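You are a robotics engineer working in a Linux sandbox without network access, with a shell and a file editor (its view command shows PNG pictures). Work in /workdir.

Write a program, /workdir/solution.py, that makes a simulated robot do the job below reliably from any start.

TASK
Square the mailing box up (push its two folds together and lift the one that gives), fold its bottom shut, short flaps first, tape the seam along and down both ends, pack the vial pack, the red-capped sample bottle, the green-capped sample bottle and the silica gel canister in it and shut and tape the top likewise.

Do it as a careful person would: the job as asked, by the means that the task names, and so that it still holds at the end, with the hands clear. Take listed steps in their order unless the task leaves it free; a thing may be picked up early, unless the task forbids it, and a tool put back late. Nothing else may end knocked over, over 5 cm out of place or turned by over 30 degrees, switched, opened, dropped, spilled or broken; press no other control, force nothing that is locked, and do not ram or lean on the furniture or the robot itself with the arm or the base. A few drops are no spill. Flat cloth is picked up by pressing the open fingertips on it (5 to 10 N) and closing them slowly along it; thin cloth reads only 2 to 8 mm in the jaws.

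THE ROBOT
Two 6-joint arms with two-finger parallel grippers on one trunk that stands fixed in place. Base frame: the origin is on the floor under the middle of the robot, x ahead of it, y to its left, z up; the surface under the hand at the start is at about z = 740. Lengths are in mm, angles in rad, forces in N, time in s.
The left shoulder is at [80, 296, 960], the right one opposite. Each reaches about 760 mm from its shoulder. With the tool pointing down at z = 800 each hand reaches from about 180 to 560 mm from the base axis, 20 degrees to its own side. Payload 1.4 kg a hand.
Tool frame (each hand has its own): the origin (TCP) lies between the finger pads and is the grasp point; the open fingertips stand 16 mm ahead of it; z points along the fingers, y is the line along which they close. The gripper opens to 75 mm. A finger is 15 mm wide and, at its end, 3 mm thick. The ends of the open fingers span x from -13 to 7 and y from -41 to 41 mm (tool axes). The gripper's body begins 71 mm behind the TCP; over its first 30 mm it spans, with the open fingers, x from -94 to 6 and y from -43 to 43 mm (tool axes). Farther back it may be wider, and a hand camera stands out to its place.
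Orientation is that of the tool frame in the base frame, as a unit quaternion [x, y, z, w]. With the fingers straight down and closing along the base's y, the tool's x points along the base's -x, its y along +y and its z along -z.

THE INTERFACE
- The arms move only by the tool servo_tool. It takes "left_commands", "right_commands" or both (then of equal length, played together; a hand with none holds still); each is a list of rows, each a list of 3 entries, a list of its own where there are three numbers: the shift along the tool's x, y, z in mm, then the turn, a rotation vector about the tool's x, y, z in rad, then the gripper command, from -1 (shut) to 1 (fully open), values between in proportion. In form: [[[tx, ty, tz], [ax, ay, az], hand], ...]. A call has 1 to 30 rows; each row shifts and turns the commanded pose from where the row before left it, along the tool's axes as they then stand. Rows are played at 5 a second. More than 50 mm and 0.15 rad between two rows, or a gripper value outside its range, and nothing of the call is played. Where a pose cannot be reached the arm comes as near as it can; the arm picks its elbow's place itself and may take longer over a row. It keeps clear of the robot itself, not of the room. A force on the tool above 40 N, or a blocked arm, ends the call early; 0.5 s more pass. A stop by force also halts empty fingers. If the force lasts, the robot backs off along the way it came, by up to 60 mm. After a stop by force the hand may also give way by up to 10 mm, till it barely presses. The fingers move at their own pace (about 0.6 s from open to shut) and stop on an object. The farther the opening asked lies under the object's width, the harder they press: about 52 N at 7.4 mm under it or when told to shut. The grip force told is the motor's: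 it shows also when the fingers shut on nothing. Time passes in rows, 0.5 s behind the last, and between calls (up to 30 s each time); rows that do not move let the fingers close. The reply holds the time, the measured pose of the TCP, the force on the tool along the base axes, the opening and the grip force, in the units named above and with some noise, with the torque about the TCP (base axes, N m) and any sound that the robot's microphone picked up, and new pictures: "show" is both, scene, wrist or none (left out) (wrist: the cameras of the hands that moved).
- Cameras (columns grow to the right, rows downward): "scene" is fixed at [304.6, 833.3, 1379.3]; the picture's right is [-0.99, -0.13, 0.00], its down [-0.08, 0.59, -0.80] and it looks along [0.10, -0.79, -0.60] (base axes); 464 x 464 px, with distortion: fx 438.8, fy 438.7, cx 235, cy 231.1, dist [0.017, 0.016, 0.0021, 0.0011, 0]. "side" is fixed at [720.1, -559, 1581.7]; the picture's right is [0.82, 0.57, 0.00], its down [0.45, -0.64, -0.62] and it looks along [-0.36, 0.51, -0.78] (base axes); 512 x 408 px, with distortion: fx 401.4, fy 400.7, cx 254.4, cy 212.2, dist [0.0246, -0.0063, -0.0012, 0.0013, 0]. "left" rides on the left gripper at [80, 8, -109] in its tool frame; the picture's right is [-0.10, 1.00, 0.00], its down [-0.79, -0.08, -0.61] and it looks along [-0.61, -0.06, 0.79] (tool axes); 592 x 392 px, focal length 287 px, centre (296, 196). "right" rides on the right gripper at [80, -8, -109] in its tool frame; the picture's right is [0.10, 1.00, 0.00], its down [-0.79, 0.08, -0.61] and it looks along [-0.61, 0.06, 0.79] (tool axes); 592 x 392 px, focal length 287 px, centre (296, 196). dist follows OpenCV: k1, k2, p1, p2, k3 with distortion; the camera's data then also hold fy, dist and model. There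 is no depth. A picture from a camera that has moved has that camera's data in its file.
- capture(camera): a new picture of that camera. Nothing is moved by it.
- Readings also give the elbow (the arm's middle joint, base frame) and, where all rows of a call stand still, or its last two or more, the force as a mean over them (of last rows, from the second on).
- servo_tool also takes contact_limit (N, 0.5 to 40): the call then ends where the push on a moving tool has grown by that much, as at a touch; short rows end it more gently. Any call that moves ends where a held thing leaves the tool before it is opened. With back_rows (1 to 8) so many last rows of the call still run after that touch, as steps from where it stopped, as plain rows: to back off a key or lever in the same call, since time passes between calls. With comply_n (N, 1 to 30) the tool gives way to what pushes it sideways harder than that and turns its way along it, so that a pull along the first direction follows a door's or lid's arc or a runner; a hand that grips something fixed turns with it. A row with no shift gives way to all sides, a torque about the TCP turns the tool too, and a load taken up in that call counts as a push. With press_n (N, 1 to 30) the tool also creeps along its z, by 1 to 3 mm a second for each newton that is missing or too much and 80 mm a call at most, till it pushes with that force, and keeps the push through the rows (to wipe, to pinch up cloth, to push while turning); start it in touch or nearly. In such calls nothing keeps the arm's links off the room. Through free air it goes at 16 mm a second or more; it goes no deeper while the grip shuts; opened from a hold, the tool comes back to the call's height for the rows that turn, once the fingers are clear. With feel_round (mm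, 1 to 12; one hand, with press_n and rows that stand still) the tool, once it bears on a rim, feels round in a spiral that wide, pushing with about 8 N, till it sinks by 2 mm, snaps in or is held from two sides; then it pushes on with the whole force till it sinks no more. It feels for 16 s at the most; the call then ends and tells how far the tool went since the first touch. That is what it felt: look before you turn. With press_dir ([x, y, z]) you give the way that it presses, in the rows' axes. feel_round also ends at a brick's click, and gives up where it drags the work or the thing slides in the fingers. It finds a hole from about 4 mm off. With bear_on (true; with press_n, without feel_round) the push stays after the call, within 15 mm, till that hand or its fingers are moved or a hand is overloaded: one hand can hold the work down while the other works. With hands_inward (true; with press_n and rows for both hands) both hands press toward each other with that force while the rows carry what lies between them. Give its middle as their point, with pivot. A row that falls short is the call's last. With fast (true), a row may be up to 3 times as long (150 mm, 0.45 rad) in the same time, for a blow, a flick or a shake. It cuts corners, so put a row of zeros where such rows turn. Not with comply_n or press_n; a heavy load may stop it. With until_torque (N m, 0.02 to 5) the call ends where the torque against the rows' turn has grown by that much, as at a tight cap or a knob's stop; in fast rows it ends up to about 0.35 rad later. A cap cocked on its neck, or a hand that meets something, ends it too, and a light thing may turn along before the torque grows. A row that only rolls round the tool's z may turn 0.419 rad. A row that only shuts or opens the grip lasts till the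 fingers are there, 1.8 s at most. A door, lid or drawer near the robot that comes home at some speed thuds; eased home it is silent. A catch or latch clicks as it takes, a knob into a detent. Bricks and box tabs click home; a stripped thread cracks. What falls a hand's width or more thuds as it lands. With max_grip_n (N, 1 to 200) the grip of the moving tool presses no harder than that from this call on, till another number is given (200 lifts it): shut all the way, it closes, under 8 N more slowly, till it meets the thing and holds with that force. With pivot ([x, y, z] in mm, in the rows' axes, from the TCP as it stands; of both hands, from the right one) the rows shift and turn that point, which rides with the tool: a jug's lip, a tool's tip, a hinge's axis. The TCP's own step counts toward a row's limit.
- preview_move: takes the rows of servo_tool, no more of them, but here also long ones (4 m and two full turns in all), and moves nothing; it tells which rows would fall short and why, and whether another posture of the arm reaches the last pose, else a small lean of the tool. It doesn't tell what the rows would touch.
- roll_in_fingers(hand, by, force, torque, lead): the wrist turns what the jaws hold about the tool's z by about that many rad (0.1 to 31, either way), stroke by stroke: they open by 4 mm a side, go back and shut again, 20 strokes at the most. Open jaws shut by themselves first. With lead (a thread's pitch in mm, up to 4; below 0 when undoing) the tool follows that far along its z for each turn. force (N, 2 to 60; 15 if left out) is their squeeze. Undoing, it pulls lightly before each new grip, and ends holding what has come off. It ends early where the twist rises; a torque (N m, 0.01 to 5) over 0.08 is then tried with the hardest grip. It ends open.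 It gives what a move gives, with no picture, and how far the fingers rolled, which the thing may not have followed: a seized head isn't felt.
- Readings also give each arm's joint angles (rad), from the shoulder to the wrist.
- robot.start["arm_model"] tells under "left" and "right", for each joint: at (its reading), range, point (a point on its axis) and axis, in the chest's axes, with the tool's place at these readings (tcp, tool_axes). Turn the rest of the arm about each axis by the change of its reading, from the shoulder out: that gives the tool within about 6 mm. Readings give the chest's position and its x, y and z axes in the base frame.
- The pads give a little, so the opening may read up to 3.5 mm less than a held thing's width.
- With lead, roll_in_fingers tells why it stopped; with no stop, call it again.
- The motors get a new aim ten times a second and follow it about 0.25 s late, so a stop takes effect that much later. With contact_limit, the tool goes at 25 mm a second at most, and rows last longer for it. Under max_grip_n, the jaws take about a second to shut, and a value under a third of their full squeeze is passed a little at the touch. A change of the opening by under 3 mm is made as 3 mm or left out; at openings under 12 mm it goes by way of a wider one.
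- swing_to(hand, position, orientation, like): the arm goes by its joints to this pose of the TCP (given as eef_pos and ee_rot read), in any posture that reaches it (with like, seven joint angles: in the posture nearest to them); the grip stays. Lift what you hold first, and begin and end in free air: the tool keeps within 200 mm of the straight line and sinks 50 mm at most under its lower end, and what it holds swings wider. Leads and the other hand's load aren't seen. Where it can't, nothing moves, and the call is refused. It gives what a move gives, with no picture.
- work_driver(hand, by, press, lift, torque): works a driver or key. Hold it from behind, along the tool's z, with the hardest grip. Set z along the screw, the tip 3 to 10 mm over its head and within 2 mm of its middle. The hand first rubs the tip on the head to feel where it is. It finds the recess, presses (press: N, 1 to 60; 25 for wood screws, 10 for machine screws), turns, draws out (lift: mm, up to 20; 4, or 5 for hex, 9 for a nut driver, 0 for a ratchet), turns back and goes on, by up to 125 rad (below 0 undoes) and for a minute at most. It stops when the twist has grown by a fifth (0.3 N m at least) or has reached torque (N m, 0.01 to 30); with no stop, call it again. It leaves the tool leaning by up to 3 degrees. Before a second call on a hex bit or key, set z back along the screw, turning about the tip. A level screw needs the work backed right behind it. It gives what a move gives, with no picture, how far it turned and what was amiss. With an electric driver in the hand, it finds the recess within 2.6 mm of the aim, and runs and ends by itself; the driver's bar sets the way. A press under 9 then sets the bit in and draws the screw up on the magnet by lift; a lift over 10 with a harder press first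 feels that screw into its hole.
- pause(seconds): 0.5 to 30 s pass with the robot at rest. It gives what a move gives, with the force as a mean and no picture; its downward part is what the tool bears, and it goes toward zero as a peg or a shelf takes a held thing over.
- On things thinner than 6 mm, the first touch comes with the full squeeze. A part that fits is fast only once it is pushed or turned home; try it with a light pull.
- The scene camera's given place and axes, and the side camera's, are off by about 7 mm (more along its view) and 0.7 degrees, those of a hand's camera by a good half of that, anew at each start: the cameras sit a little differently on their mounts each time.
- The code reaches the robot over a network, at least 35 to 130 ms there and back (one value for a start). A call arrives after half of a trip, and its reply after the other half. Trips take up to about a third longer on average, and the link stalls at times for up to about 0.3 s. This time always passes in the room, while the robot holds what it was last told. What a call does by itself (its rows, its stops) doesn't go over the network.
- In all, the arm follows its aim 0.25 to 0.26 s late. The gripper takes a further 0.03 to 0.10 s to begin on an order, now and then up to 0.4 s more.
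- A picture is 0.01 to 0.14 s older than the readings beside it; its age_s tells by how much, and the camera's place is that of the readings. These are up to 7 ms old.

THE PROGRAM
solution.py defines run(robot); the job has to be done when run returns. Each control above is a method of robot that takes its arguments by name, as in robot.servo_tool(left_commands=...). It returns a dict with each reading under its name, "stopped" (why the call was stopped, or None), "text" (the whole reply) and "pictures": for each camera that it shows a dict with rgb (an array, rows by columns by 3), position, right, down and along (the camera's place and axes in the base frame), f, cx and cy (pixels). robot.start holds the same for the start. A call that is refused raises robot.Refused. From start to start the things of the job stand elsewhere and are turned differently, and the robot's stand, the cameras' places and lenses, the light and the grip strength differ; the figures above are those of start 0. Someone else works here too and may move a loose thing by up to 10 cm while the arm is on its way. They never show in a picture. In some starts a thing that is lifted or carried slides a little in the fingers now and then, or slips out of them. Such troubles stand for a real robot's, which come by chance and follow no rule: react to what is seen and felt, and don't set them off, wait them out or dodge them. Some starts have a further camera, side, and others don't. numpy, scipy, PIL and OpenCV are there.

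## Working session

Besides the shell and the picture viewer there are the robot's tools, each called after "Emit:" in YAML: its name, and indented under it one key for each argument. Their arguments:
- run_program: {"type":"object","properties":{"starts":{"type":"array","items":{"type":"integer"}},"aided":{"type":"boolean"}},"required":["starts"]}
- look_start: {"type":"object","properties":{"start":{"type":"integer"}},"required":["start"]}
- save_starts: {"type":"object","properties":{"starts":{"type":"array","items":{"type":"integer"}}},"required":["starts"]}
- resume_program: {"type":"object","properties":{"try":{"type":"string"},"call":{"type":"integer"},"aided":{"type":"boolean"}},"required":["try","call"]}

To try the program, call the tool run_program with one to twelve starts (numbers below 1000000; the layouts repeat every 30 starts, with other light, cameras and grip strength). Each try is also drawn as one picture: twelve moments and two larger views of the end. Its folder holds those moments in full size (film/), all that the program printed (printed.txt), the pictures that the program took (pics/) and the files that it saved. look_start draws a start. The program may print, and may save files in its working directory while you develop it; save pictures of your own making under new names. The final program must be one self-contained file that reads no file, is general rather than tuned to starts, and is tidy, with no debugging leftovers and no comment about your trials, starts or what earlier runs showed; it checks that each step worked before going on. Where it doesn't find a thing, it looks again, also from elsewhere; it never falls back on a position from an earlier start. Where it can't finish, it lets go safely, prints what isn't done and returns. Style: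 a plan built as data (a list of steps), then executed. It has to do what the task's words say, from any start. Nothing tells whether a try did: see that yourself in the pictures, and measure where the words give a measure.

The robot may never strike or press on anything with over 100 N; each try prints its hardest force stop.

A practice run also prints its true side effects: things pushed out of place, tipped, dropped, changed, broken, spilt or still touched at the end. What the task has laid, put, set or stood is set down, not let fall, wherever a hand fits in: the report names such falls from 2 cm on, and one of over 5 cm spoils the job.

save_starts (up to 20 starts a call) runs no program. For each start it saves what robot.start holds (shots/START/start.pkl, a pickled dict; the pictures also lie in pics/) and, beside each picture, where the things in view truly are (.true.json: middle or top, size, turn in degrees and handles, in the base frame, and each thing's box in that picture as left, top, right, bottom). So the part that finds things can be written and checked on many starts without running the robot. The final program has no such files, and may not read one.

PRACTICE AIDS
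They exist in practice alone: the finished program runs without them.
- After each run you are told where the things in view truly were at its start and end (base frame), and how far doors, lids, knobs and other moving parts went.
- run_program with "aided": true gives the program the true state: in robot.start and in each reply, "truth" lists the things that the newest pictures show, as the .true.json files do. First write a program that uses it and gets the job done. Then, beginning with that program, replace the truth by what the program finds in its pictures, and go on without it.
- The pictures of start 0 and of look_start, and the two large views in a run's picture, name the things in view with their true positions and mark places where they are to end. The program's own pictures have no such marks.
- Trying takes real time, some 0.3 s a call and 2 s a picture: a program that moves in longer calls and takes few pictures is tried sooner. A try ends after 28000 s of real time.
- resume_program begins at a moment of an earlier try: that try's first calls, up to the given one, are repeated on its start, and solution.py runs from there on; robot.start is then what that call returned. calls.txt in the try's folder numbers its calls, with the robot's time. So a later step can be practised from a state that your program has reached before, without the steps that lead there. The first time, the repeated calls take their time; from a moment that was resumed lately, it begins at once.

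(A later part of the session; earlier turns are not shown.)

```bash
cd /workdir && cat src/dev.py tmp/dv.py pic
```

```text
# ================= DEV =================
import pickle, base64, time, traceback
np.set_printoptions(precision=1,suppress=True,linewidth=220)
LOG=[]; SNAP=[]; TR={}; VIEWS=[]; BASE=0; RESUME=None; ONLY=None; UPTO=None; FITS=[]
def _pack(o):
    if isinstance(o,Spy): return {'__spy':1}
    if isinstance(o,tuple) and hasattr(o,'_fields'): return {'__nt':type(o).__name__,'v':[_pack(x) for x in o]}
    if isinstance(o,Kind): return {'__k':o.name}
    if isinstance(o,dict) and 'rgb' in o: return dict(o,rgb=None,__shape=o['rgb'].shape)
    if isinstance(o,dict): return {k:_pack(v) for k,v in o.items() if k not in(('pictures','truth','arm_model') if 'text' in o else ())}
    if isinstance(o,(list,tuple)): return type(o)(_pack(x) for x in o)
    if hasattr(o,'__dict__') and type(o).__name__ in globals(): return {'__c':type(o).__name__,'v':_pack(o.__dict__)}
    return o
def _unpack(o,spy):
    if isinstance(o,dict):
        if '__spy' in o: return spy
        if '__k' in o: return [k for k in (*ITEMS,GUN) if k.name==o['__k']][0]
        if '__shape' in o: return dict(o,rgb=np.zeros(o['__shape'],np.uint8))
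        if '__nt' in o: return globals()[o['__nt']](*[_unpack(x,spy) for x in o['v']])
        if '__c' in o:
            x=object.__new__(globals()[o['__c']]); x.__dict__.update(_unpack(o['v'],spy)); return x
        return {k:_unpack(v,spy) for k,v in o.items()}
    if isinstance(o,(list,tuple)): return type(o)(_unpack(x,spy) for x in o)
    return o
class Spy:
    def __init__(s,r): s._r=r; s.start=r.start; s.Refused=r.Refused; s._take('start',r.start)
    def _take(s,n,r):
        LOG.append((n,{k:v for k,v in r.items() if k not in('pictures','arm_model')},JOB and dict(JOB.rig.aim)))
        for t in r.get('truth') or []: TR[t['name'].replace('mailing box ','')]=dict(t,at=len(LOG))
        if r.get('stopped'): print('  !stop',BASE+len(LOG)-1,r['stopped'][:150])
    def __getattr__(s,n):
        def f(**k):
            try: r=getattr(s._r,n)(**k)
            except s.Refused: LOG.append((n,{},None)); raise
            s._take(n,r); return r
        return f
JOB=None
_view=Rig.view
def _v(self,name):
    v=_view(self,name); v.no=BASE+len(LOG)-1; VIEWS.append((v.no,name,v.reading,self.reply.get(name+'_width'),v.balls,self.eyes.errors.copy())); return v
Rig.view=_v
_fit=Eyes.fit
def _f(self,views,box,loose,*a,**k):
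    r=_fit(self,views,box,loose,*a,**k); FITS.append(([getattr(v,'no',0) for v in views],_pack(box),loose,_pack(r.box),r.share,r.counts)); return r
Eyes.fit=_f
def sh(n): return ''.join(w[0] for w in n.split())
def truebox():
    """true frame origin and long axis from the newest truth"""
    m=TR.get('mailing box'); k=max((TR[n] for n in('back wall','left wall','right wall') if n in TR),key=lambda t:t['at'],default=None)
    if not m or not k: return None
    fl=max((TR[n] for n in('front bottom flap','front top flap','back bottom flap','back top flap') if n in TR),key=lambda t:t['at'])
    z=-vec(*k['axis']) if 0 else vec(*k['axis']); x=heading(m['yaw']) if abs(fl['axis'][2])<.05 else vec(*fl['axis']); return vec(*m['centre']),x,z
def T(tag='',cams=None):
    if JOB is None: return
    for c in (JOB.rig.fixed if cams is None else cams): JOB.rig.view(c)
    tell(tag)
def tell(tag=''):
    b=JOB.box; o=''; t=truebox() if TR else None
    if b is not None:
        o=f"box {b.frame[:3,3].round()} az{azimuth(b.frame[:3,0]):.0f} sh{b.shear:.0f} fl{b.flaps[1].round()}"
        if t:
            w=b.corners()[:4].mean(1)[[0,2]]; e=min((t[0]-x for x in w),key=norm); o+=f" err{e.round()} {wrap(azimuth(t[1])-azimuth(b.frame[:3,0]),180):.1f}"
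    print(f"[{BASE+len(LOG)-1} t{JOB.rig.reply['time_s']:.0f}] {tag}",o,' '.join(f"{sh(n)}={t['now']:.0f}" for n,t in TR.items() if 'now' in t and abs(t['now'])>3 and n not in('right wall','back wall')))
def run(robot):
    global JOB
    spy=Spy(robot); first=0; t0=time.time()
    if RESUME: name,st,tr=pickle.loads(base64.b64decode(RESUME)); JOB=_unpack(st,spy); TR.update({k:dict(v,at=0) for k,v in tr.items()}); first=[s.name for s in PLAN].index(name) if name else 0; JOB.rig.eyes.arms=JOB.rig.arms
    else: JOB=Job(spy)
    steps=PLAN[first:]
    if UPTO: steps=steps[:[UPTO in s.name for s in steps].index(True)+1]
    def wrapstep(s):
        def act(job,*a):
            SNAP.append((BASE+len(LOG)-1,s.name,_pack(job),dict(TR)))
            r=s.act(job,*a); tell(s.name[:22]); return r
        return s._replace(act=act)
    try:
        if ONLY: globals()[ONLY](JOB)
        else: execute(JOB,[wrapstep(s) for s in steps])
        SNAP.append((BASE+len(LOG)-1,PLAN[first+len(steps)].name if first+len(steps)<len(PLAN) and not ONLY else None,_pack(JOB),dict(TR)))
    except Exception: print(traceback.format_exc()[-900:])
    finally: pickle.dump(dict(log=LOG,snap=SNAP,views=VIEWS,fits=FITS,base=BASE),open('log.pkl','wb')); print('real',round(time.time()-t0),'s',len(VIEWS),'pics')
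import pickle,json,glob,sys,time,os
for f in sorted(glob.glob('/workdir/src/?_*.py'))+['/workdir/src/dev.py']: exec(compile(open(f).read(),f,'exec'))
arms={h:Arm(h) for h in HANDS}
def rd(st,h): return pose(st[h+'_eef_pos'],Rotation.from_quat(st[h+'_ee_rot']).as_matrix())
def mkview(st,n,pic):
    balls=np.vstack([arms[h].balls(rd(st,h),st[h+'_width']) for h in HANDS if h!=n])
    v=View(n,pic,rd(st,n) if n in HANDS else None,balls)
    if n in HANDS: v.hide_gripper(st[n+'_width'])
    return v
def shot(s):
    st=pickle.load(open(f'/workdir/shots/{s}/start.pkl','rb')); T={}
    for f in glob.glob(f'/workdir/shots/{s}/pics/*.true.json'):
        for t in json.load(open(f))['things']: T[t['name'].replace('mailing box ','')]=t
    return st,T,[mkview(st,n,p) for n,p in st['pictures'].items()]
def rundir(r): return glob.glob(f'/workdir/runs/{int(r):03d}_*')[0]
class Run:
    def __init__(s,r):
        s.d=rundir(r); s.__dict__.update(pickle.load(open(s.d+'/log.pkl','rb'))); s.V={v[0]:v for v in s.views}
        fs=sorted(f for f in glob.glob(s.d+'/pics/*.png') if '/000_' not in f); fs=fs[len(fs)-len(s.views):]; s.files=dict(zip(s.V,fs))
    def view(s,no,cal=True):
        _,name,reading,w,balls,err=s.V[no]; f=s.files[no]; assert name in f,(f,name); c=json.load(open(f[:-4]+'.json')); c['rgb']=cv2.imread(f)[...,::-1].copy()
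        v=View(name,c,reading,balls); v.no=no
        if name in HANDS: v.hide_gripper(w)
        if cal: E=Eyes({h:Arm(h) for h in HANDS}); E.errors=err; v.frame=E.camera(v)
        return v
    def truth(s,upto=10**9):
        T={}
        for e in s.log[:upto-s.base+1]:
            for t in e[1].get('truth') or []: T[t['name'].replace('mailing box ','')]=t
        return T
    def job(s,k=-1):
        j=_unpack(s.snap[k][2],None); j.rig.eyes.arms=j.rig.arms; return j
def draw(v,box,k=2):
    im=cv2.resize(v.rgb,None,fx=k,fy=k,interpolation=cv2.INTER_CUBIC)
    c=box.corners() if isinstance(box,Box) else box; m,n,e=v.rim(c)
    if len(m):
        px=v.project(m@c.reshape(-1,3)); o=v.find_edges(px,n,3)
        for p,x in zip(px,o): cv2.circle(im,tuple(((p+.5)*k-.5).round().astype(int)),max(1,k//2+1),(0,255,0) if abs(x)<1 else (255,255,0) if abs(x)<3 else (255,0,0),-1)
    return im
def mont(ims,cols,sc=1,out='/workdir/tmp/m.png'):
    h=max(i.shape[0] for i in ims); w=max(i.shape[1] for i in ims); W=np.zeros((h*((len(ims)+cols-1)//cols),w*cols,3),np.uint8)
    for k,i in enumerate(ims): W[k//cols*h:k//cols*h+i.shape[0],k%cols*w:k%cols*w+i.shape[1]]=i
    cv2.imwrite(out,cv2.resize(W,None,fx=sc,fy=sc,interpolation=cv2.INTER_AREA)[...,::-1])
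def trueflat(T):
    m=T.get('mailing box')
    if m: return flat_box(vec(*m['centre'])+85*heading(m['yaw']),m['yaw'])
    k=T.get('back wall') or T['left wall']; a=azimuth(vec(*k['axis']))+90; return flat_box(vec(*k['centre'])+(-85 if 'back wall' in T else 120)*heading(a),a)
def clearance(a,b): return (np.linalg.norm(a[:,None,:3]-b[None,:,:3],axis=2)-a[:,None,3]-b[None,:,3]).min()
def ortho(v,c,yaw,z,W=120,H=120,s=2):
    a,b=np.meshgrid(np.arange(W*s)/s-W/2,H/2-np.arange(H*s)/s); P=level(c,z)+a[...,None]*heading(yaw)+b[...,None]*heading(yaw+90)
    return v.sample(v.rgb,v.project(P)).copy()
def gridon(im,s=2,step=20):
    H,W=im.shape[:2]
    for x in range(-400,401,step):
        for y in range(-400,401,step): cv2.circle(im,(int(W/2+x*s),int(H/2+y*s)),2 if x==y==0 else 1,(0,255,0),-1)
    return im
#!/usr/bin/env python3
# pic run cam cols scale [crop] [slice a:b]
import sys,glob,subprocess
d=glob.glob(f'/workdir/runs/{int(sys.argv[1]):03d}_*')[0]; fs=sorted(f for c in sys.argv[2].split(',') for f in glob.glob(d+f'/pics/*_{c}.png') if '/000_' not in f)
crop=sys.argv[5] if len(sys.argv)>5 and sys.argv[5]!='-' else ''
if len(sys.argv)>6: fs=eval(f'fs[{sys.argv[6]}]') if ':' in sys.argv[6] else [fs[int(i)] for i in sys.argv[6].split(',')]
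subprocess.run(['/workdir/mont.py','/workdir/tmp/m.png',sys.argv[3],sys.argv[4]]+[f+('@'+crop if crop else '') for f in fs]); print(len(fs))
```

```bash
cd /workdir && for f in exp/sq.py exp/stand.py exp/fold2.py exp/e12.py; do echo "#### $f"; cat $f; done
```

```text
#### exp/sq.py
def square(b,top,verbose=True):
    C,u,w=boxframe(b)
    RL=tilted(u,w,30); RR=tilted(u,w,-12); out=lambda R:R[:,1]*np.sign(R[:,1]@u)
    rt=lambda p,R,g=75:tip(p,R)-out(R)*g/2
    b.move(left=(tip(C-225*u+40*Z,RL),RL,-1),right=(rt(C+225*u+40*Z,RR),RR,1),step=40)
    b.move(left=(tip(C-225*u-4*Z,RL),RL),right=(rt(C+225*u-4*Z,RR),RR),step=8)
    for F in (20,26,31):
        b.move(left=b.push('left',tip(C-208*u,RL),RL,F*u-3*Z),right=b.push('right',rt(C+202*u,RR),RR,-F*u-1*Z),step=12,hold=2)
        b.move(right=b.push('right',rt(C+201*u+28*Z,RR),RR,-F*u+1*Z),step=6,hold=2)
        if wallang(snap(b,f'F{F}'))>6: break
    H=C+35*u+3.5*Z
    def cradle(ph,F,lift=0):
        a=np.radians(ph); td=max(12,ph/2) if ph<90 else 90-ph/2; t=np.radians(td); R=tilted(u,w,-td)
        e=u*np.cos(a)+Z*np.sin(a); K=H+170*e+3.5*Z+u*(3.5*np.tan(np.pi/2-a/2) if td>=90-ph else 2)
        I=K-u*(75*np.sin(a+t)/np.sin(a) if td>=90-ph else 75/np.cos(t))
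        return b.push('right',tip(I+out(R)*37.5,R)+lift*Z,R,F)
    for ph,F in ((20,16),(30,10),(45,7),(60,5),(75,4)):
        b.move(left=b.push('left',tip(C-208*u,RL),RL,F*u-3*Z),right=cradle(ph,-F*u,5),step=10,hold=1)
        if verbose: snap(b,f'ph{ph} F{F}')
    b.move(right=cradle(92,-6*Z-2*u),step=10); snap(b,'cr')
    b.move(left=(tip(C-240*u+20*Z,RL),RL),step=10); b.move(left=(V(300,330,950),D))
    for ph in range(100,top+1,10):
        b.move(right=cradle(ph,-6*Z-1*u),step=10)
        if verbose or ph==top: snap(b,f'ph{ph}')
    b.move(right=[cradle(ph,-1*Z) for ph in range(top,99,-10)],step=10); snap(b,'back')
    p,R=b.cmd['right']; b.move(right=(p+25*u+40*Z,R),step=8); snap(b,'rel')
#### exp/stand.py
def stand(b,O,yaw0,c1,yaw1,over=5):
    h='left'; T=axes(rz(-32)@V(1,0,0),y=Z); t=V(-135.5+25,20,85)
    def at(th,f,extra=0,lift=0,back=0):
        B=rz(yaw0+(yaw1-yaw0)*f)@ry(th); a=np.radians(th); c=O[:2]+(np.array(c1)-O[:2])*f
        P=V(*c,740+135.5*np.sin(a)+87*np.cos(a)+lift); R=B@ry(extra)@T
        return P+B@t-back*R[:,2],R
    p,R=at(0,0,22,0,55); b.jmove(left=(V(300,260,1050),rz(-20)@ry(-20)@R,0)); b.jmove(left=(p+V(-10,0,70),R)); b.move(left=(p,R)); snap(b,"pre")
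    b.move(left=at(0,0,22,5),step=10,hold=1); b.grip(h,-1); snap(b,'pinched')
    b.move(left=[at(th,th/90,max(over,22-th/2),15) for th in (15,30,45,60,75,90)],step=15,ang=.1)
    b.move(left=at(90,1,over/2,-3),step=6,hold=1); snap(b,'down')
    b.grip(h,0); b.move(left=at(90,1,0,20,70),step=15); snap(b,'free')
SG={'left':-1,'right':1}
#### exp/fold2.py
def onflap(hinge,n,th,t,kap,r=68,gap=0):
    """both fingertips on the outer face of a flap at angle th; the tool leans t outward and is turned kap about the flap's normal"""
    a=np.radians(th); tt=np.radians(t); e=n*np.sin(a)+Z*np.cos(a); N=-n*np.cos(a)+Z*np.sin(a)
    R=rot(N,np.radians(kap))@axes(n*np.sin(tt)-Z*np.cos(tt),x=-n); gam=np.radians(43-t); P=hinge+r*e
    if a<gam: P=P+N*(85-r)*np.tan(gam-a)
    return P+(2+gap)*N-R@V(np.interp(th+t,(80,100),(-13,7)),0,16),R,N,hinge+r*e
def hinges(b,end='bottom',cams=('side','scene')):
    T=snap(b,'hinges',cams,False); H={}
    for n in ('left','right','front','back'):
        t=T.get(f'mailing box {n} {end} flap')
        if t: H[n]=(np.array(t['pivot']),np.array(t['axis']),t['now'])
    return H
def frame(H):
    O=(H['front'][0]+H['back'][0])/2; d=H['front'][1]*np.sign(H['front'][1][1]); print('O',O,'az',np.degrees(np.arctan2(d[1],d[0])).round()); return O,unit(d*[1,1,0])
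def foldpair(b,cfg,top=135,r=68,verbose=True,g=0.2,lead=16):
    tl=lambda th:np.interp(th,(0,45,90,135),(12,24,38,32))
    def at(h,th,gap=0,F=0):
        hg,nn,kap=cfg[h]; p,R,N,P=onflap(hg,nn,th,tl(th),np.interp(th,(0,45,90,135),kap),r,gap)
        return b.push(h,p,R,-F*N,P)+(g,)
    grid=np.arange(-10,160,2.)
    tab={h:np.array([at(h,t)[0] for t in grid]) for h in cfg}
    meas=lambda h:float(grid[np.argmin(np.linalg.norm(tab[h]-b.pose(h)[0],axis=1))])
    for h in cfg: print([round(b.arm[h].room(*at(h,th,0,5)[:2])) for th in range(0,136,15)])
    b.jmove(**{h:(at(h,0,30)[0]+15*Z,at(h,0,30)[1],g) for h in cfg})
    b.move(**{h:at(h,0,12) for h in cfg},step=12); snap(b,'ready')
    F={h:2. for h in cfg}; th=0
    for i in range(22):
        b.move(**{h:at(h,th,0,F[h]) for h in cfg},step=8,hold=1); m={h:meas(h) for h in cfg}
        if verbose: snap(b,f'th{th:.0f} m{list(m.values())} F{np.array(list(F.values()))}',hands=False)
        for h in cfg: F[h]=float(np.clip(F[h]+.2*(th-m[h]),1,14))
        if min(m.values())>top-6: break
        th=min(top,np.mean(list(m.values()))+lead)
    b.move(**{h:[at(h,t,3) for t in range(int(th),79,-15)] for h in cfg},step=12,hold=1); snap(b,f'back')
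    b.move(**{h:(b.cmd[h][0]+40*Z-20*cfg[h][1],None) for h in cfg})
def longpair(b,O,d,top=92,r=66,dwell=10):
    n=np.cross(Z,d)   # toward the robot
    cfg={'left':(O-85*n+12*d,n,-d),'right':(O+85*n-12*d,-n,d)}
    def at(h,th,gap=0,F=0):
        hg,nn,al=cfg[h]; a=np.radians(th); t=np.radians(55); e=nn*np.sin(a)+Z*np.cos(a); N=-nn*np.cos(a)+Z*np.sin(a)
        R=axes(al*np.sin(t)-Z*np.cos(t),x=-al); P=hg+r*e
        return b.push(h,P+(2+gap+np.interp(th,(0,30,90),(7,3,0)))*N-R@V(7,0,16),R,-F*N,P)+(-1,)
    for h in cfg: print([round(b.arm[h].room(*at(h,th,0,3)[:2])) for th in range(0,91,15)])
    b.move(**{h:(b.cmd[h][0]*[1,1,0]+1045*Z+50*-cfg[h][2],None,-1) for h in cfg})
    b.jmove(**{h:(at(h,0,25)[0]+40*Z,at(h,0,25)[1]) for h in cfg}); b.move(**{h:at(h,0,15) for h in cfg},step=12); snap(b,'ready')
    for th in (15,30,45,60,75,top):
        b.move(**{h:at(h,th,0,np.interp(th,(0,60,90),(2,4,6))) for h in cfg},step=8,hold=1); snap(b,f'th{th}')
    b.take(b.r.pause(seconds=dwell))
    b.move(**{h:[at(h,t,3) for t in (75,60,45)] for h in cfg},step=12)
    b.move(**{h:(b.cmd[h][0]+30*Z-90*cfg[h][2],None) for h in cfg}); snap(b,'free',('side','scene'))
def holdseam(b,O,d,s=75,F=14,up=0):
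    t=np.radians(55); R=axes(-d*np.sin(t)-Z*np.cos(t),x=d); P=O+s*d+(2+up)*Z
    return b.push('left',P-R@V(7,0,16),R,-F*Z,P)+(1,)
def sideflap(hg,n,al,th,r=70,gap=0,t=50):
    a=np.radians(th); t=np.radians(t); e=n*np.sin(a)+Z*np.cos(a); N=-n*np.cos(a)+Z*np.sin(a)
    R=axes(al*np.sin(t)-Z*np.cos(t),x=-al); P=hg+r*e
    return P+(2+gap+np.interp(th,(0,30,90),(10,4,0)))*N-R@V(7,0,16),R,N,P
def pair(b,fn,top,g,dwell=10,lead=14,verbose=True,back=45,F0=3):
    def at(h,th,gap=0,F=0):
        p,R,N,P=fn[h](th,gap); return b.push(h,*b.arm[h].fit(p,R),-F*N,P)+(g[h],)
    grid=np.arange(-10,top+25,2.); tab={h:np.array([at(h,t)[0] for t in grid]) for h in fn}
    meas=lambda h:float(grid[np.argmin(np.linalg.norm(tab[h]-b.pose(h)[0],axis=1))])
    b.jmove(**{h:(at(h,0,25)[0]+35*Z,at(h,0,25)[1],g[h]) for h in fn})
    b.move(**{h:at(h,0,12) for h in fn},step=12); snap(b,'ready')
    F={h:F0 for h in fn}; th=8
    for i in range(22):
        b.move(**{h:at(h,th,0,F[h]) for h in fn},step=8,hold=1); m={h:meas(h) for h in fn}
        if verbose: snap(b,f'th{th:.0f} m{list(m.values())} F{np.array(list(F.values()))}',hands=False)
        for h in fn: F[h]=float(np.clip(F[h]+.18*(th-m[h]),1,14))
        if min(m.values())>top-6: break
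        th=min(top,np.mean(list(m.values()))+lead)
    b.take(b.r.pause(seconds=dwell))
    b.move(**{h:[at(h,t,4) for t in range(int(th),back-1,-15)] for h in fn},step=12,hold=1)
def longpair(b,O,d):
    n=np.cross(Z,d)
    b.move(left=(b.cmd['left'][0]*[1,1,0]+1045*Z+50*d,None,-1),right=(b.cmd['right'][0]*[1,1,0]+1045*Z-20*d,None))
    pair(b,{'left':lambda th,gap:sideflap(O-85*n+15*d,n,-d,th,70,gap),'right':lambda th,gap:onflap(O+85*n-10*d,-n,th,np.interp(th,(0,45,90),(15,28,45)),0,68,gap)},94,{'left':-1,'right':.4},back=34)
    b.move(left=(b.cmd['left'][0]+30*Z+90*d,None),right=(b.cmd['right'][0]+50*Z+20*n,None)); snap(b,'free')
def rollflap(b,O,d,side,top=78,pitch=20,V0=7):
    n=np.cross(Z,d)*side; hg=O-85*n; ax=np.cross(Z,n); a=np.radians(pitch); R0=axes(-d*np.cos(a)-Z*np.sin(a),x=-Z)
    def at(th,back=0,F=0,lead=0):
        M=rot(ax,np.radians(th)); R=rot(ax,np.radians(th+lead))@R0; p=hg+M@(102*d+58*Z)-back*R[:,2]
        return b.push('left',p,R,-F*Z)
    print([round(b.arm['left'].room(*at(th))) for th in range(0,91,15)])
    b.jmove(left=at(0,60)+(0,)); b.move(left=at(0),step=12,hold=1); b.grip('left',-1); snap(b,'pinch')
    for th in (15,30,45,60,top):
        b.move(left=at(th,0,V0,5),step=8,ang=.08,hold=1); snap(b,f'th{th} w{b.last["left_width"]}')
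    b.take(b.r.pause(seconds=10))
    b.move(left=[at(60,0,3),at(46,0,1)],step=10,hold=1); b.grip('left',-.4); b.move(left=at(46,60),step=12); snap(b,'free')
def holdseam(b,O,d,s=75,F=14,up=0,t=55,H=0):
    t=np.radians(t); R=axes(-d*np.sin(t)-Z*np.cos(t),x=d); P=O+s*d+(2+up)*Z
    return b.push('left',P-R@V(7,0,16),R,-F*Z+H*d,P)+(1,)
def rollflap(b,O,d,side,top=78,pitch=20,V0=7,to=None):
    def at(th,back=0,F=0,lead=0,up=0):
        n=np.cross(Z,d)*side; hg=O-85*n; ax=np.cross(Z,n); a=np.radians(pitch); R0=axes(-d*np.cos(a)-Z*np.sin(a),x=-Z)
        M=rot(ax,np.radians(th)); R=rot(ax,np.radians(th+lead))@R0; p=hg+M@(102*d+58*Z)-back*R[:,2]+up*Z
        return b.push('left',p,R,-F*Z)
    b.jmove(left=at(0,60)+(0,)); b.move(left=at(0),step=12,hold=1); b.grip('left',-1); snap(b,'pinch',hands=False)
    if to is not None:
        O0,a0=O,np.degrees(np.arctan2(d[1],d[0])); W=[]
        for f in np.linspace(0,1,5): O=O0+(to[0]-O0)*f; d=rz(a0+(to[1]-a0)*f)@V(1,0,0); W.append(at(0,up=4))
        b.move(left=W+[at(0)],step=12,ang=.06,hold=2); O,d=frame(hinges(b))
    print([round(b.arm['left'].room(*at(th))) for th in range(0,91,15)])
    b.move(left=[at(th,0,V0,5) for th in (0,15,30,45,60,top)],step=8,ang=.08,hold=1); snap(b,f'w{b.last["left_width"]}',hands=False)
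    b.take(b.r.pause(seconds=10))
    b.move(left=[at(60,0,3),at(46,0,1)],step=10,hold=1); b.grip('left',-.4); b.move(left=at(46,60),step=12)
def sidehold(b,O,d,F=20,up=0,s=30,n=-64,lean=45,hd=-60,xs=1,H=0,g=1):
    h=rz(hd)@d; R=axes(-h*np.sin(np.radians(lean))-Z*np.cos(np.radians(lean)),x=h*xs); P=O+s*d+n*np.cross(Z,d)+(2+up)*Z
    return b.push('left',P-R@V(7*xs,0,16),R,-F*Z+H*d,P)+(g,)
#### exp/e12.py
def main(b):
    H=hinges(b); O,d=frame(H); O[2]-=4
    cfg={'left':(O+120*d,-d,0),'right':(O-120*d,d,-5)}
    tl=lambda th:np.interp(th,(90,135,170),(38,28,4))
    def at(h,th,gap=0,F=0):
        hg,nn,kap=cfg[h]; p,R,N,P=onflap(hg,nn,th,tl(th),kap,60,gap)
        return b.push(h,p,R,-F*N,P)
    b.move(**{h:at(h,70,10) for h in cfg})
    for top,dw in ((135,10),(150,0),(165,0),(165,10)):
        b.move(**{h:[at(h,t,0,3) for t in range(75,top+1,15)] for h in cfg},step=12,hold=2)
        if dw: b.take(b.r.pause(seconds=dw))
        snap(b,f'{top}')
        b.move(**{h:[at(h,t,3) for t in range(top,59,-15)] for h in cfg},step=12,hold=2); snap(b,f'back',hands=False)
    b.move(**{h:(b.cmd[h][0]+40*Z-20*cfg[h][1],None) for h in cfg})
    b.take(b.r.pause(seconds=20)); snap(b,'later',hands=False)
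```

```bash
cd /workdir && sed -n 1,200p lib.py | cut -c1-220 | head -150
```

```text
import numpy as np, json, cv2, pickle
from scipy.spatial.transform import Rotation as Rot
np.set_printoptions(precision=1,suppress=True,linewidth=200)
def rot(axis,a):
    x,y,z=axis; c,s=np.cos(a),np.sin(a); C=1-c
    return np.array([[c+x*x*C,x*y*C-z*s,x*z*C+y*s],[y*x*C+z*s,c+y*y*C,y*z*C-x*s],[z*x*C-y*s,z*y*C+x*s,c+z*z*C]])
def rx(d): return rot((1,0,0),np.radians(d))
def ry(d): return rot((0,1,0),np.radians(d))
def rz(d): return rot((0,0,1),np.radians(d))
def V(*a): return np.array(a,float)
def unit(v): v=np.asarray(v,float); return v/np.linalg.norm(v)
def rv(M): return Rot.from_matrix(M).as_rotvec()
def expm(v): return Rot.from_rotvec(v).as_matrix()
D=np.diag([-1.,1,-1])
def axes(z,x=None,y=None):
    z=unit(z)
    if x is not None: x=unit(x-z*np.dot(x,z)); y=np.cross(z,x)
    else: y=unit(y-z*np.dot(y,z)); x=np.cross(y,z)
    return np.c_[x,y,z]
Z=V(0,0,1)
def cross(a,b): return np.array([a[1]*b[2]-a[2]*b[1],a[2]*b[0]-a[0]*b[2],a[0]*b[1]-a[1]*b[0]])
class Arm:
    """q = azimuth, shoulder, elbow, wrist pitch, wrist yaw, roll"""
    K=np.array([80,80,80,10,10,10.]); LO=np.radians([-148,-88,2,-88,-88,-118]); HI=np.radians([148,118,175,88,88,118])
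    L1=264.; L2=np.hypot(245,60); BEND=np.arctan2(60,245)
    def __init__(s,base): s.base=base
    def fk(s,q,full=False):
        r=V(np.cos(q[0]),np.sin(q[0]),0); l=V(-r[1],r[0],0); way=lambda a:r*np.cos(a)-Z*np.sin(a)
        S=s.base+20*r; E=S+s.L1*way(q[1]-np.pi/2); a=q[1]+q[2]-np.pi/2; J=E+s.L2*way(a-s.BEND); f=way(a+q[3]); W=J+74*f
        x0=way(a+q[3]+np.pi/2); z=f*np.cos(q[4])+l*np.sin(q[4]); x=x0*np.cos(q[5])+cross(z,x0)*np.sin(q[5])
        p=W+166.3*z+44*x; R=np.array([x,cross(z,x),z]).T
        return (p,R,np.array([s.base,S,E,J,W,W]),np.array([Z,l,l,l,-x0,z])) if full else (p,R)
    def ik(s,p,R):
        x,z=R[:,0],R[:,2]; W=p-166.3*z-44*x-s.base; az=np.arctan2(W[1],W[0]); r=V(np.cos(az),np.sin(az),0); l=V(-r[1],r[0],0)
        ph=np.arctan2(-z[2],z@r); x0=-r*np.sin(ph)-Z*np.cos(ph); a,h=W@r-20-74*np.cos(ph),W[2]+74*np.sin(ph); d=np.hypot(a,h); over=d-s.L1-s.L2
        ac=lambda c:np.arccos(min(1,max(-1,c)))
        q2=np.arctan2(a,h)-ac((s.L1**2+d*d-s.L2**2)/(2*s.L1*d)); q3=ac((d*d-s.L1**2-s.L2**2)/(2*s.L1*s.L2))+s.BEND
        return V(az,q2,q3,ph-q2-q3+np.pi/2,np.arcsin(min(1,max(-1,z@l))),np.arctan2(cross(x0,x)@z,x0@x)),over
    def room(s,p,R):
        q,over=s.ik(p,R)
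        return min(np.degrees(min((q-s.LO).min(),(s.HI-q).min())),-over)
    def slack(s,p,R):
        q,over=s.ik(p,R); return np.r_[np.degrees(np.minimum(q-s.LO,s.HI-q)),-over]
    def fit(s,p,R,least=2.5):
        for _ in range(25):
            m=s.slack(p,R); i=int(np.argmin(m))
            if m[i]>=least-.05: break
            nudge=lambda v:(p+v[:3],expm(v[3:]*.02)@R)
            g=np.array([s.slack(*nudge(e*.01))[i]-m[i] for e in np.eye(6)])/.01
            v=g*(least-m[i])/(g@g+1e-6); p,R=nudge(v*min(1,15/np.linalg.norm(v)))
        return p,R
    def push(s,p,R,F,at=None,M=None):
        q,e=s.ik(p,R); pp,RR,P,A=s.fk(q,True)
        tau=np.cross(A,(p if at is None else at)-P)@F/1000+(0 if M is None else A@M)
        p2,R2=s.fk(q+tau/s.K)
        return p+p2-pp,R2@RR.T@R
class Bot:
    def q(s,h): return np.array(s.last[h+'_joint angles'])[[0,1,3,4,5,6]]
    def push(s,h,p,R,F,at=None): return s.arm[h].push(p,R,np.array(F,float),at)
    def save(s): s.log[0][0]['_base']=BASE; pickle.dump(s.log,open('log.pkl','wb'))
    def __init__(s,robot):
        s.arm={'left':Arm(V(60,300,959.8)),'right':Arm(V(60,-300,959.8))}
        s.r=robot; s.truth={}; s.cmd={}; s.g={}; s.log=[]; s.take(robot.start)
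        for h in('left','right'):
            s.cmd[h]=s.pose(h); s.g[h]=float(np.clip(s.last[h+'_width']/37.5-1,-1,1))
    def take(s,r):
        if 'left_eef_pos' in r: s.last=r
        s.log.append(({k:v for k,v in r.items() if k!='pictures'},dict(s.cmd),dict(s.g)))
        for l in r['text'].split('\n'):
            if not (getattr(s,'quiet',0) and l.startswith('heard')) and not l.startswith(('left_','right_','chest','time_s','taken','stops so far','left joints allow','right joints allow')): print('  TXT',l[:260])
        for t in r.get('truth') or []: s.truth[t['name'].replace('mailing box ','')]=t
        return r
    def pose(s,h): return np.array(s.last[h+'_eef_pos']),Rot.from_quat(s.last[h+'_ee_rot']).as_matrix()
    def F(s,h): return np.array(s.last[h+'_contact_force'])
    def rep(s,h,tag=''):
        p,R=s.pose(h); c=s.cmd[h]
        print(f"{tag} t{s.last['time_s']} {h[0]} p{p} dp{p-c[0]} dR{np.degrees(rv(R@c[1].T))} F{s.F(h)} w{s.last[h+'_width']} g{s.last[h+'_grip_force']}",s.last['stopped'] or '',s.last.get('sound',''))
    def swing(s,h,p,R,**k):
        r=s.r.swing_to(hand=h,position=list(map(float,p)),orientation=list(Rot.from_matrix(R).as_quat()),**k); s.cmd[h]=(np.array(p,float),R); s.take(r)
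    def cap(s,c):
        r=s.take(s.r.capture(camera=c)); return r['pictures'][c]
    def move(s,left=None,right=None,step=25,ang=0.12,hold=0,**k):
        """left/right: list of (p,R[,g]) waypoints, None entries keep"""
        W={h:w for h,w in(('left',left),('right',right)) if w is not None}
        W={h:([w] if isinstance(w,tuple) else w) for h,w in W.items()}
        n=max(len(w) for w in W.values()); P={h:[] for h in W}; cur={h:(*s.cmd[h],s.g[h]) for h in W}
        for i in range(n):
            nx={}; m=1
            for h,w in W.items():
                t=w[min(i,len(w)-1)]; c=cur[h]
                nx[h]=(c[0] if t[0] is None else np.array(t[0],float),c[1] if t[1] is None else t[1],t[2] if len(t)>2 else c[2])
                m=max(m,int(np.ceil(np.linalg.norm(nx[h][0]-c[0])/step-1e-6)),int(np.ceil(np.linalg.norm(rv(c[1].T@nx[h][1]))/ang-1e-6)))
            for h in W:
                c,t=cur[h],nx[h]; v=rv(c[1].T@t[1])
                P[h]+=[(c[0]+(t[0]-c[0])*j/m,c[1]@expm(v*j/m),t[2]) for j in range(1,m+1)]
            cur=nx
        for h in W: P[h]+=[P[h][-1]]*hold
        N=len(P[h])
        for h in W:
            Q=[(*s.arm[h].fit(p,R),g) for p,R,g in P[h]]
            dv=[(np.linalg.norm(a[0]-c[0]),np.degrees(np.linalg.norm(rv(a[1].T@c[1])))) for a,c in zip(Q,P[h])]
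            if np.max(dv)>6 and np.max(dv[-1])>4: print('FIT',h,np.max(dv,0),'end',np.array(dv[-1]))
            P[h]=Q
        for h in W:
            i=0
            while i<len(P[h]):
                a=P[h][i-1] if i else s.cmd[h]; c=P[h][i]; v=rv(a[1].T@c[1])
                if np.linalg.norm(v)>(.44 if k.get('fast') else .149) or np.linalg.norm(c[0]-a[0])>(149 if k.get('fast') else 49.5):
                    for o in W:
                        a=P[o][i-1] if i else s.cmd[o]; c=P[o][i]; P[o].insert(i,(*s.arm[o].fit((a[0]+c[0])/2,a[1]@expm(rv(a[1].T@c[1])/2),1.5),c[2]))
                    if len(P[h])>N+200: raise RuntimeError('path breaks')
                else: i+=1
        N=len(P[h])
        for a in range(0,N,30):
            kw={}
            for h in W:
                rows=[]; p0,R0=s.cmd[h]
                for p,R,g in P[h][a:a+30]:
                    rows.append([(R0.T@(p-p0)).tolist(),rv(R0.T@R).tolist(),float(g)]); p0,R0=p,R
                kw[h+'_commands']=rows; s.cmd[h]=(p0,R0); s.g[h]=g
            kk=dict(k)
            if a+30<N: kk.pop('show',None)
            r=s.take(s.r.servo_tool(**kw,**kk))
            if r['stopped'] or 'out of reach' in r['text']:
                print('STOPPED',r['stopped'])
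                for h in s.cmd: s.cmd[h]=s.pose(h)
                s.log[-1][1].update(s.cmd)
                break
        return r
    def jmove(s,step=40,**W):
        P={}
        for h,t in W.items():
            a=s.arm[h]; q0=a.ik(*s.cmd[h])[0]; q1=a.ik(t[0],t[1])[0]
            q1=a.ik(*a.fit(t[0],t[1]))[0]
            P[h]=[(*a.fk(q0+(q1-q0)*f),*t[2:]) for f in np.linspace(0,1,7)[1:-1]]+[t]
        return s.move(**P,step=step,ang=.145)
    def grip(s,h,g,**k): return s.move(**{h:(None,None,g)},hold=1,**k)
    def angles(s):
        return ' '.join(f"{''.join(w[0] for w in n.split())}={t['now']:.1f}" for n,t in s.truth.items() if 'now' in t)

def boxframe(b):
    t=b.truth['back wall']; l=b.truth['left wall']
    u=unit((np.array(t['centre'])-l['centre'])*[1,1,0]); w=np.cross([0,0,1],u); C=np.array(t['centre'])-85*u; C[2]=740
    return C,u,w
Z=V(0,0,1)

def run(robot):
    b=Bot(robot)
    if RESUME:
        for h in b.cmd: b.cmd[h]=tuple(map(np.array,RESUME[0][h])); b.g[h]=RESUME[1][h]
```

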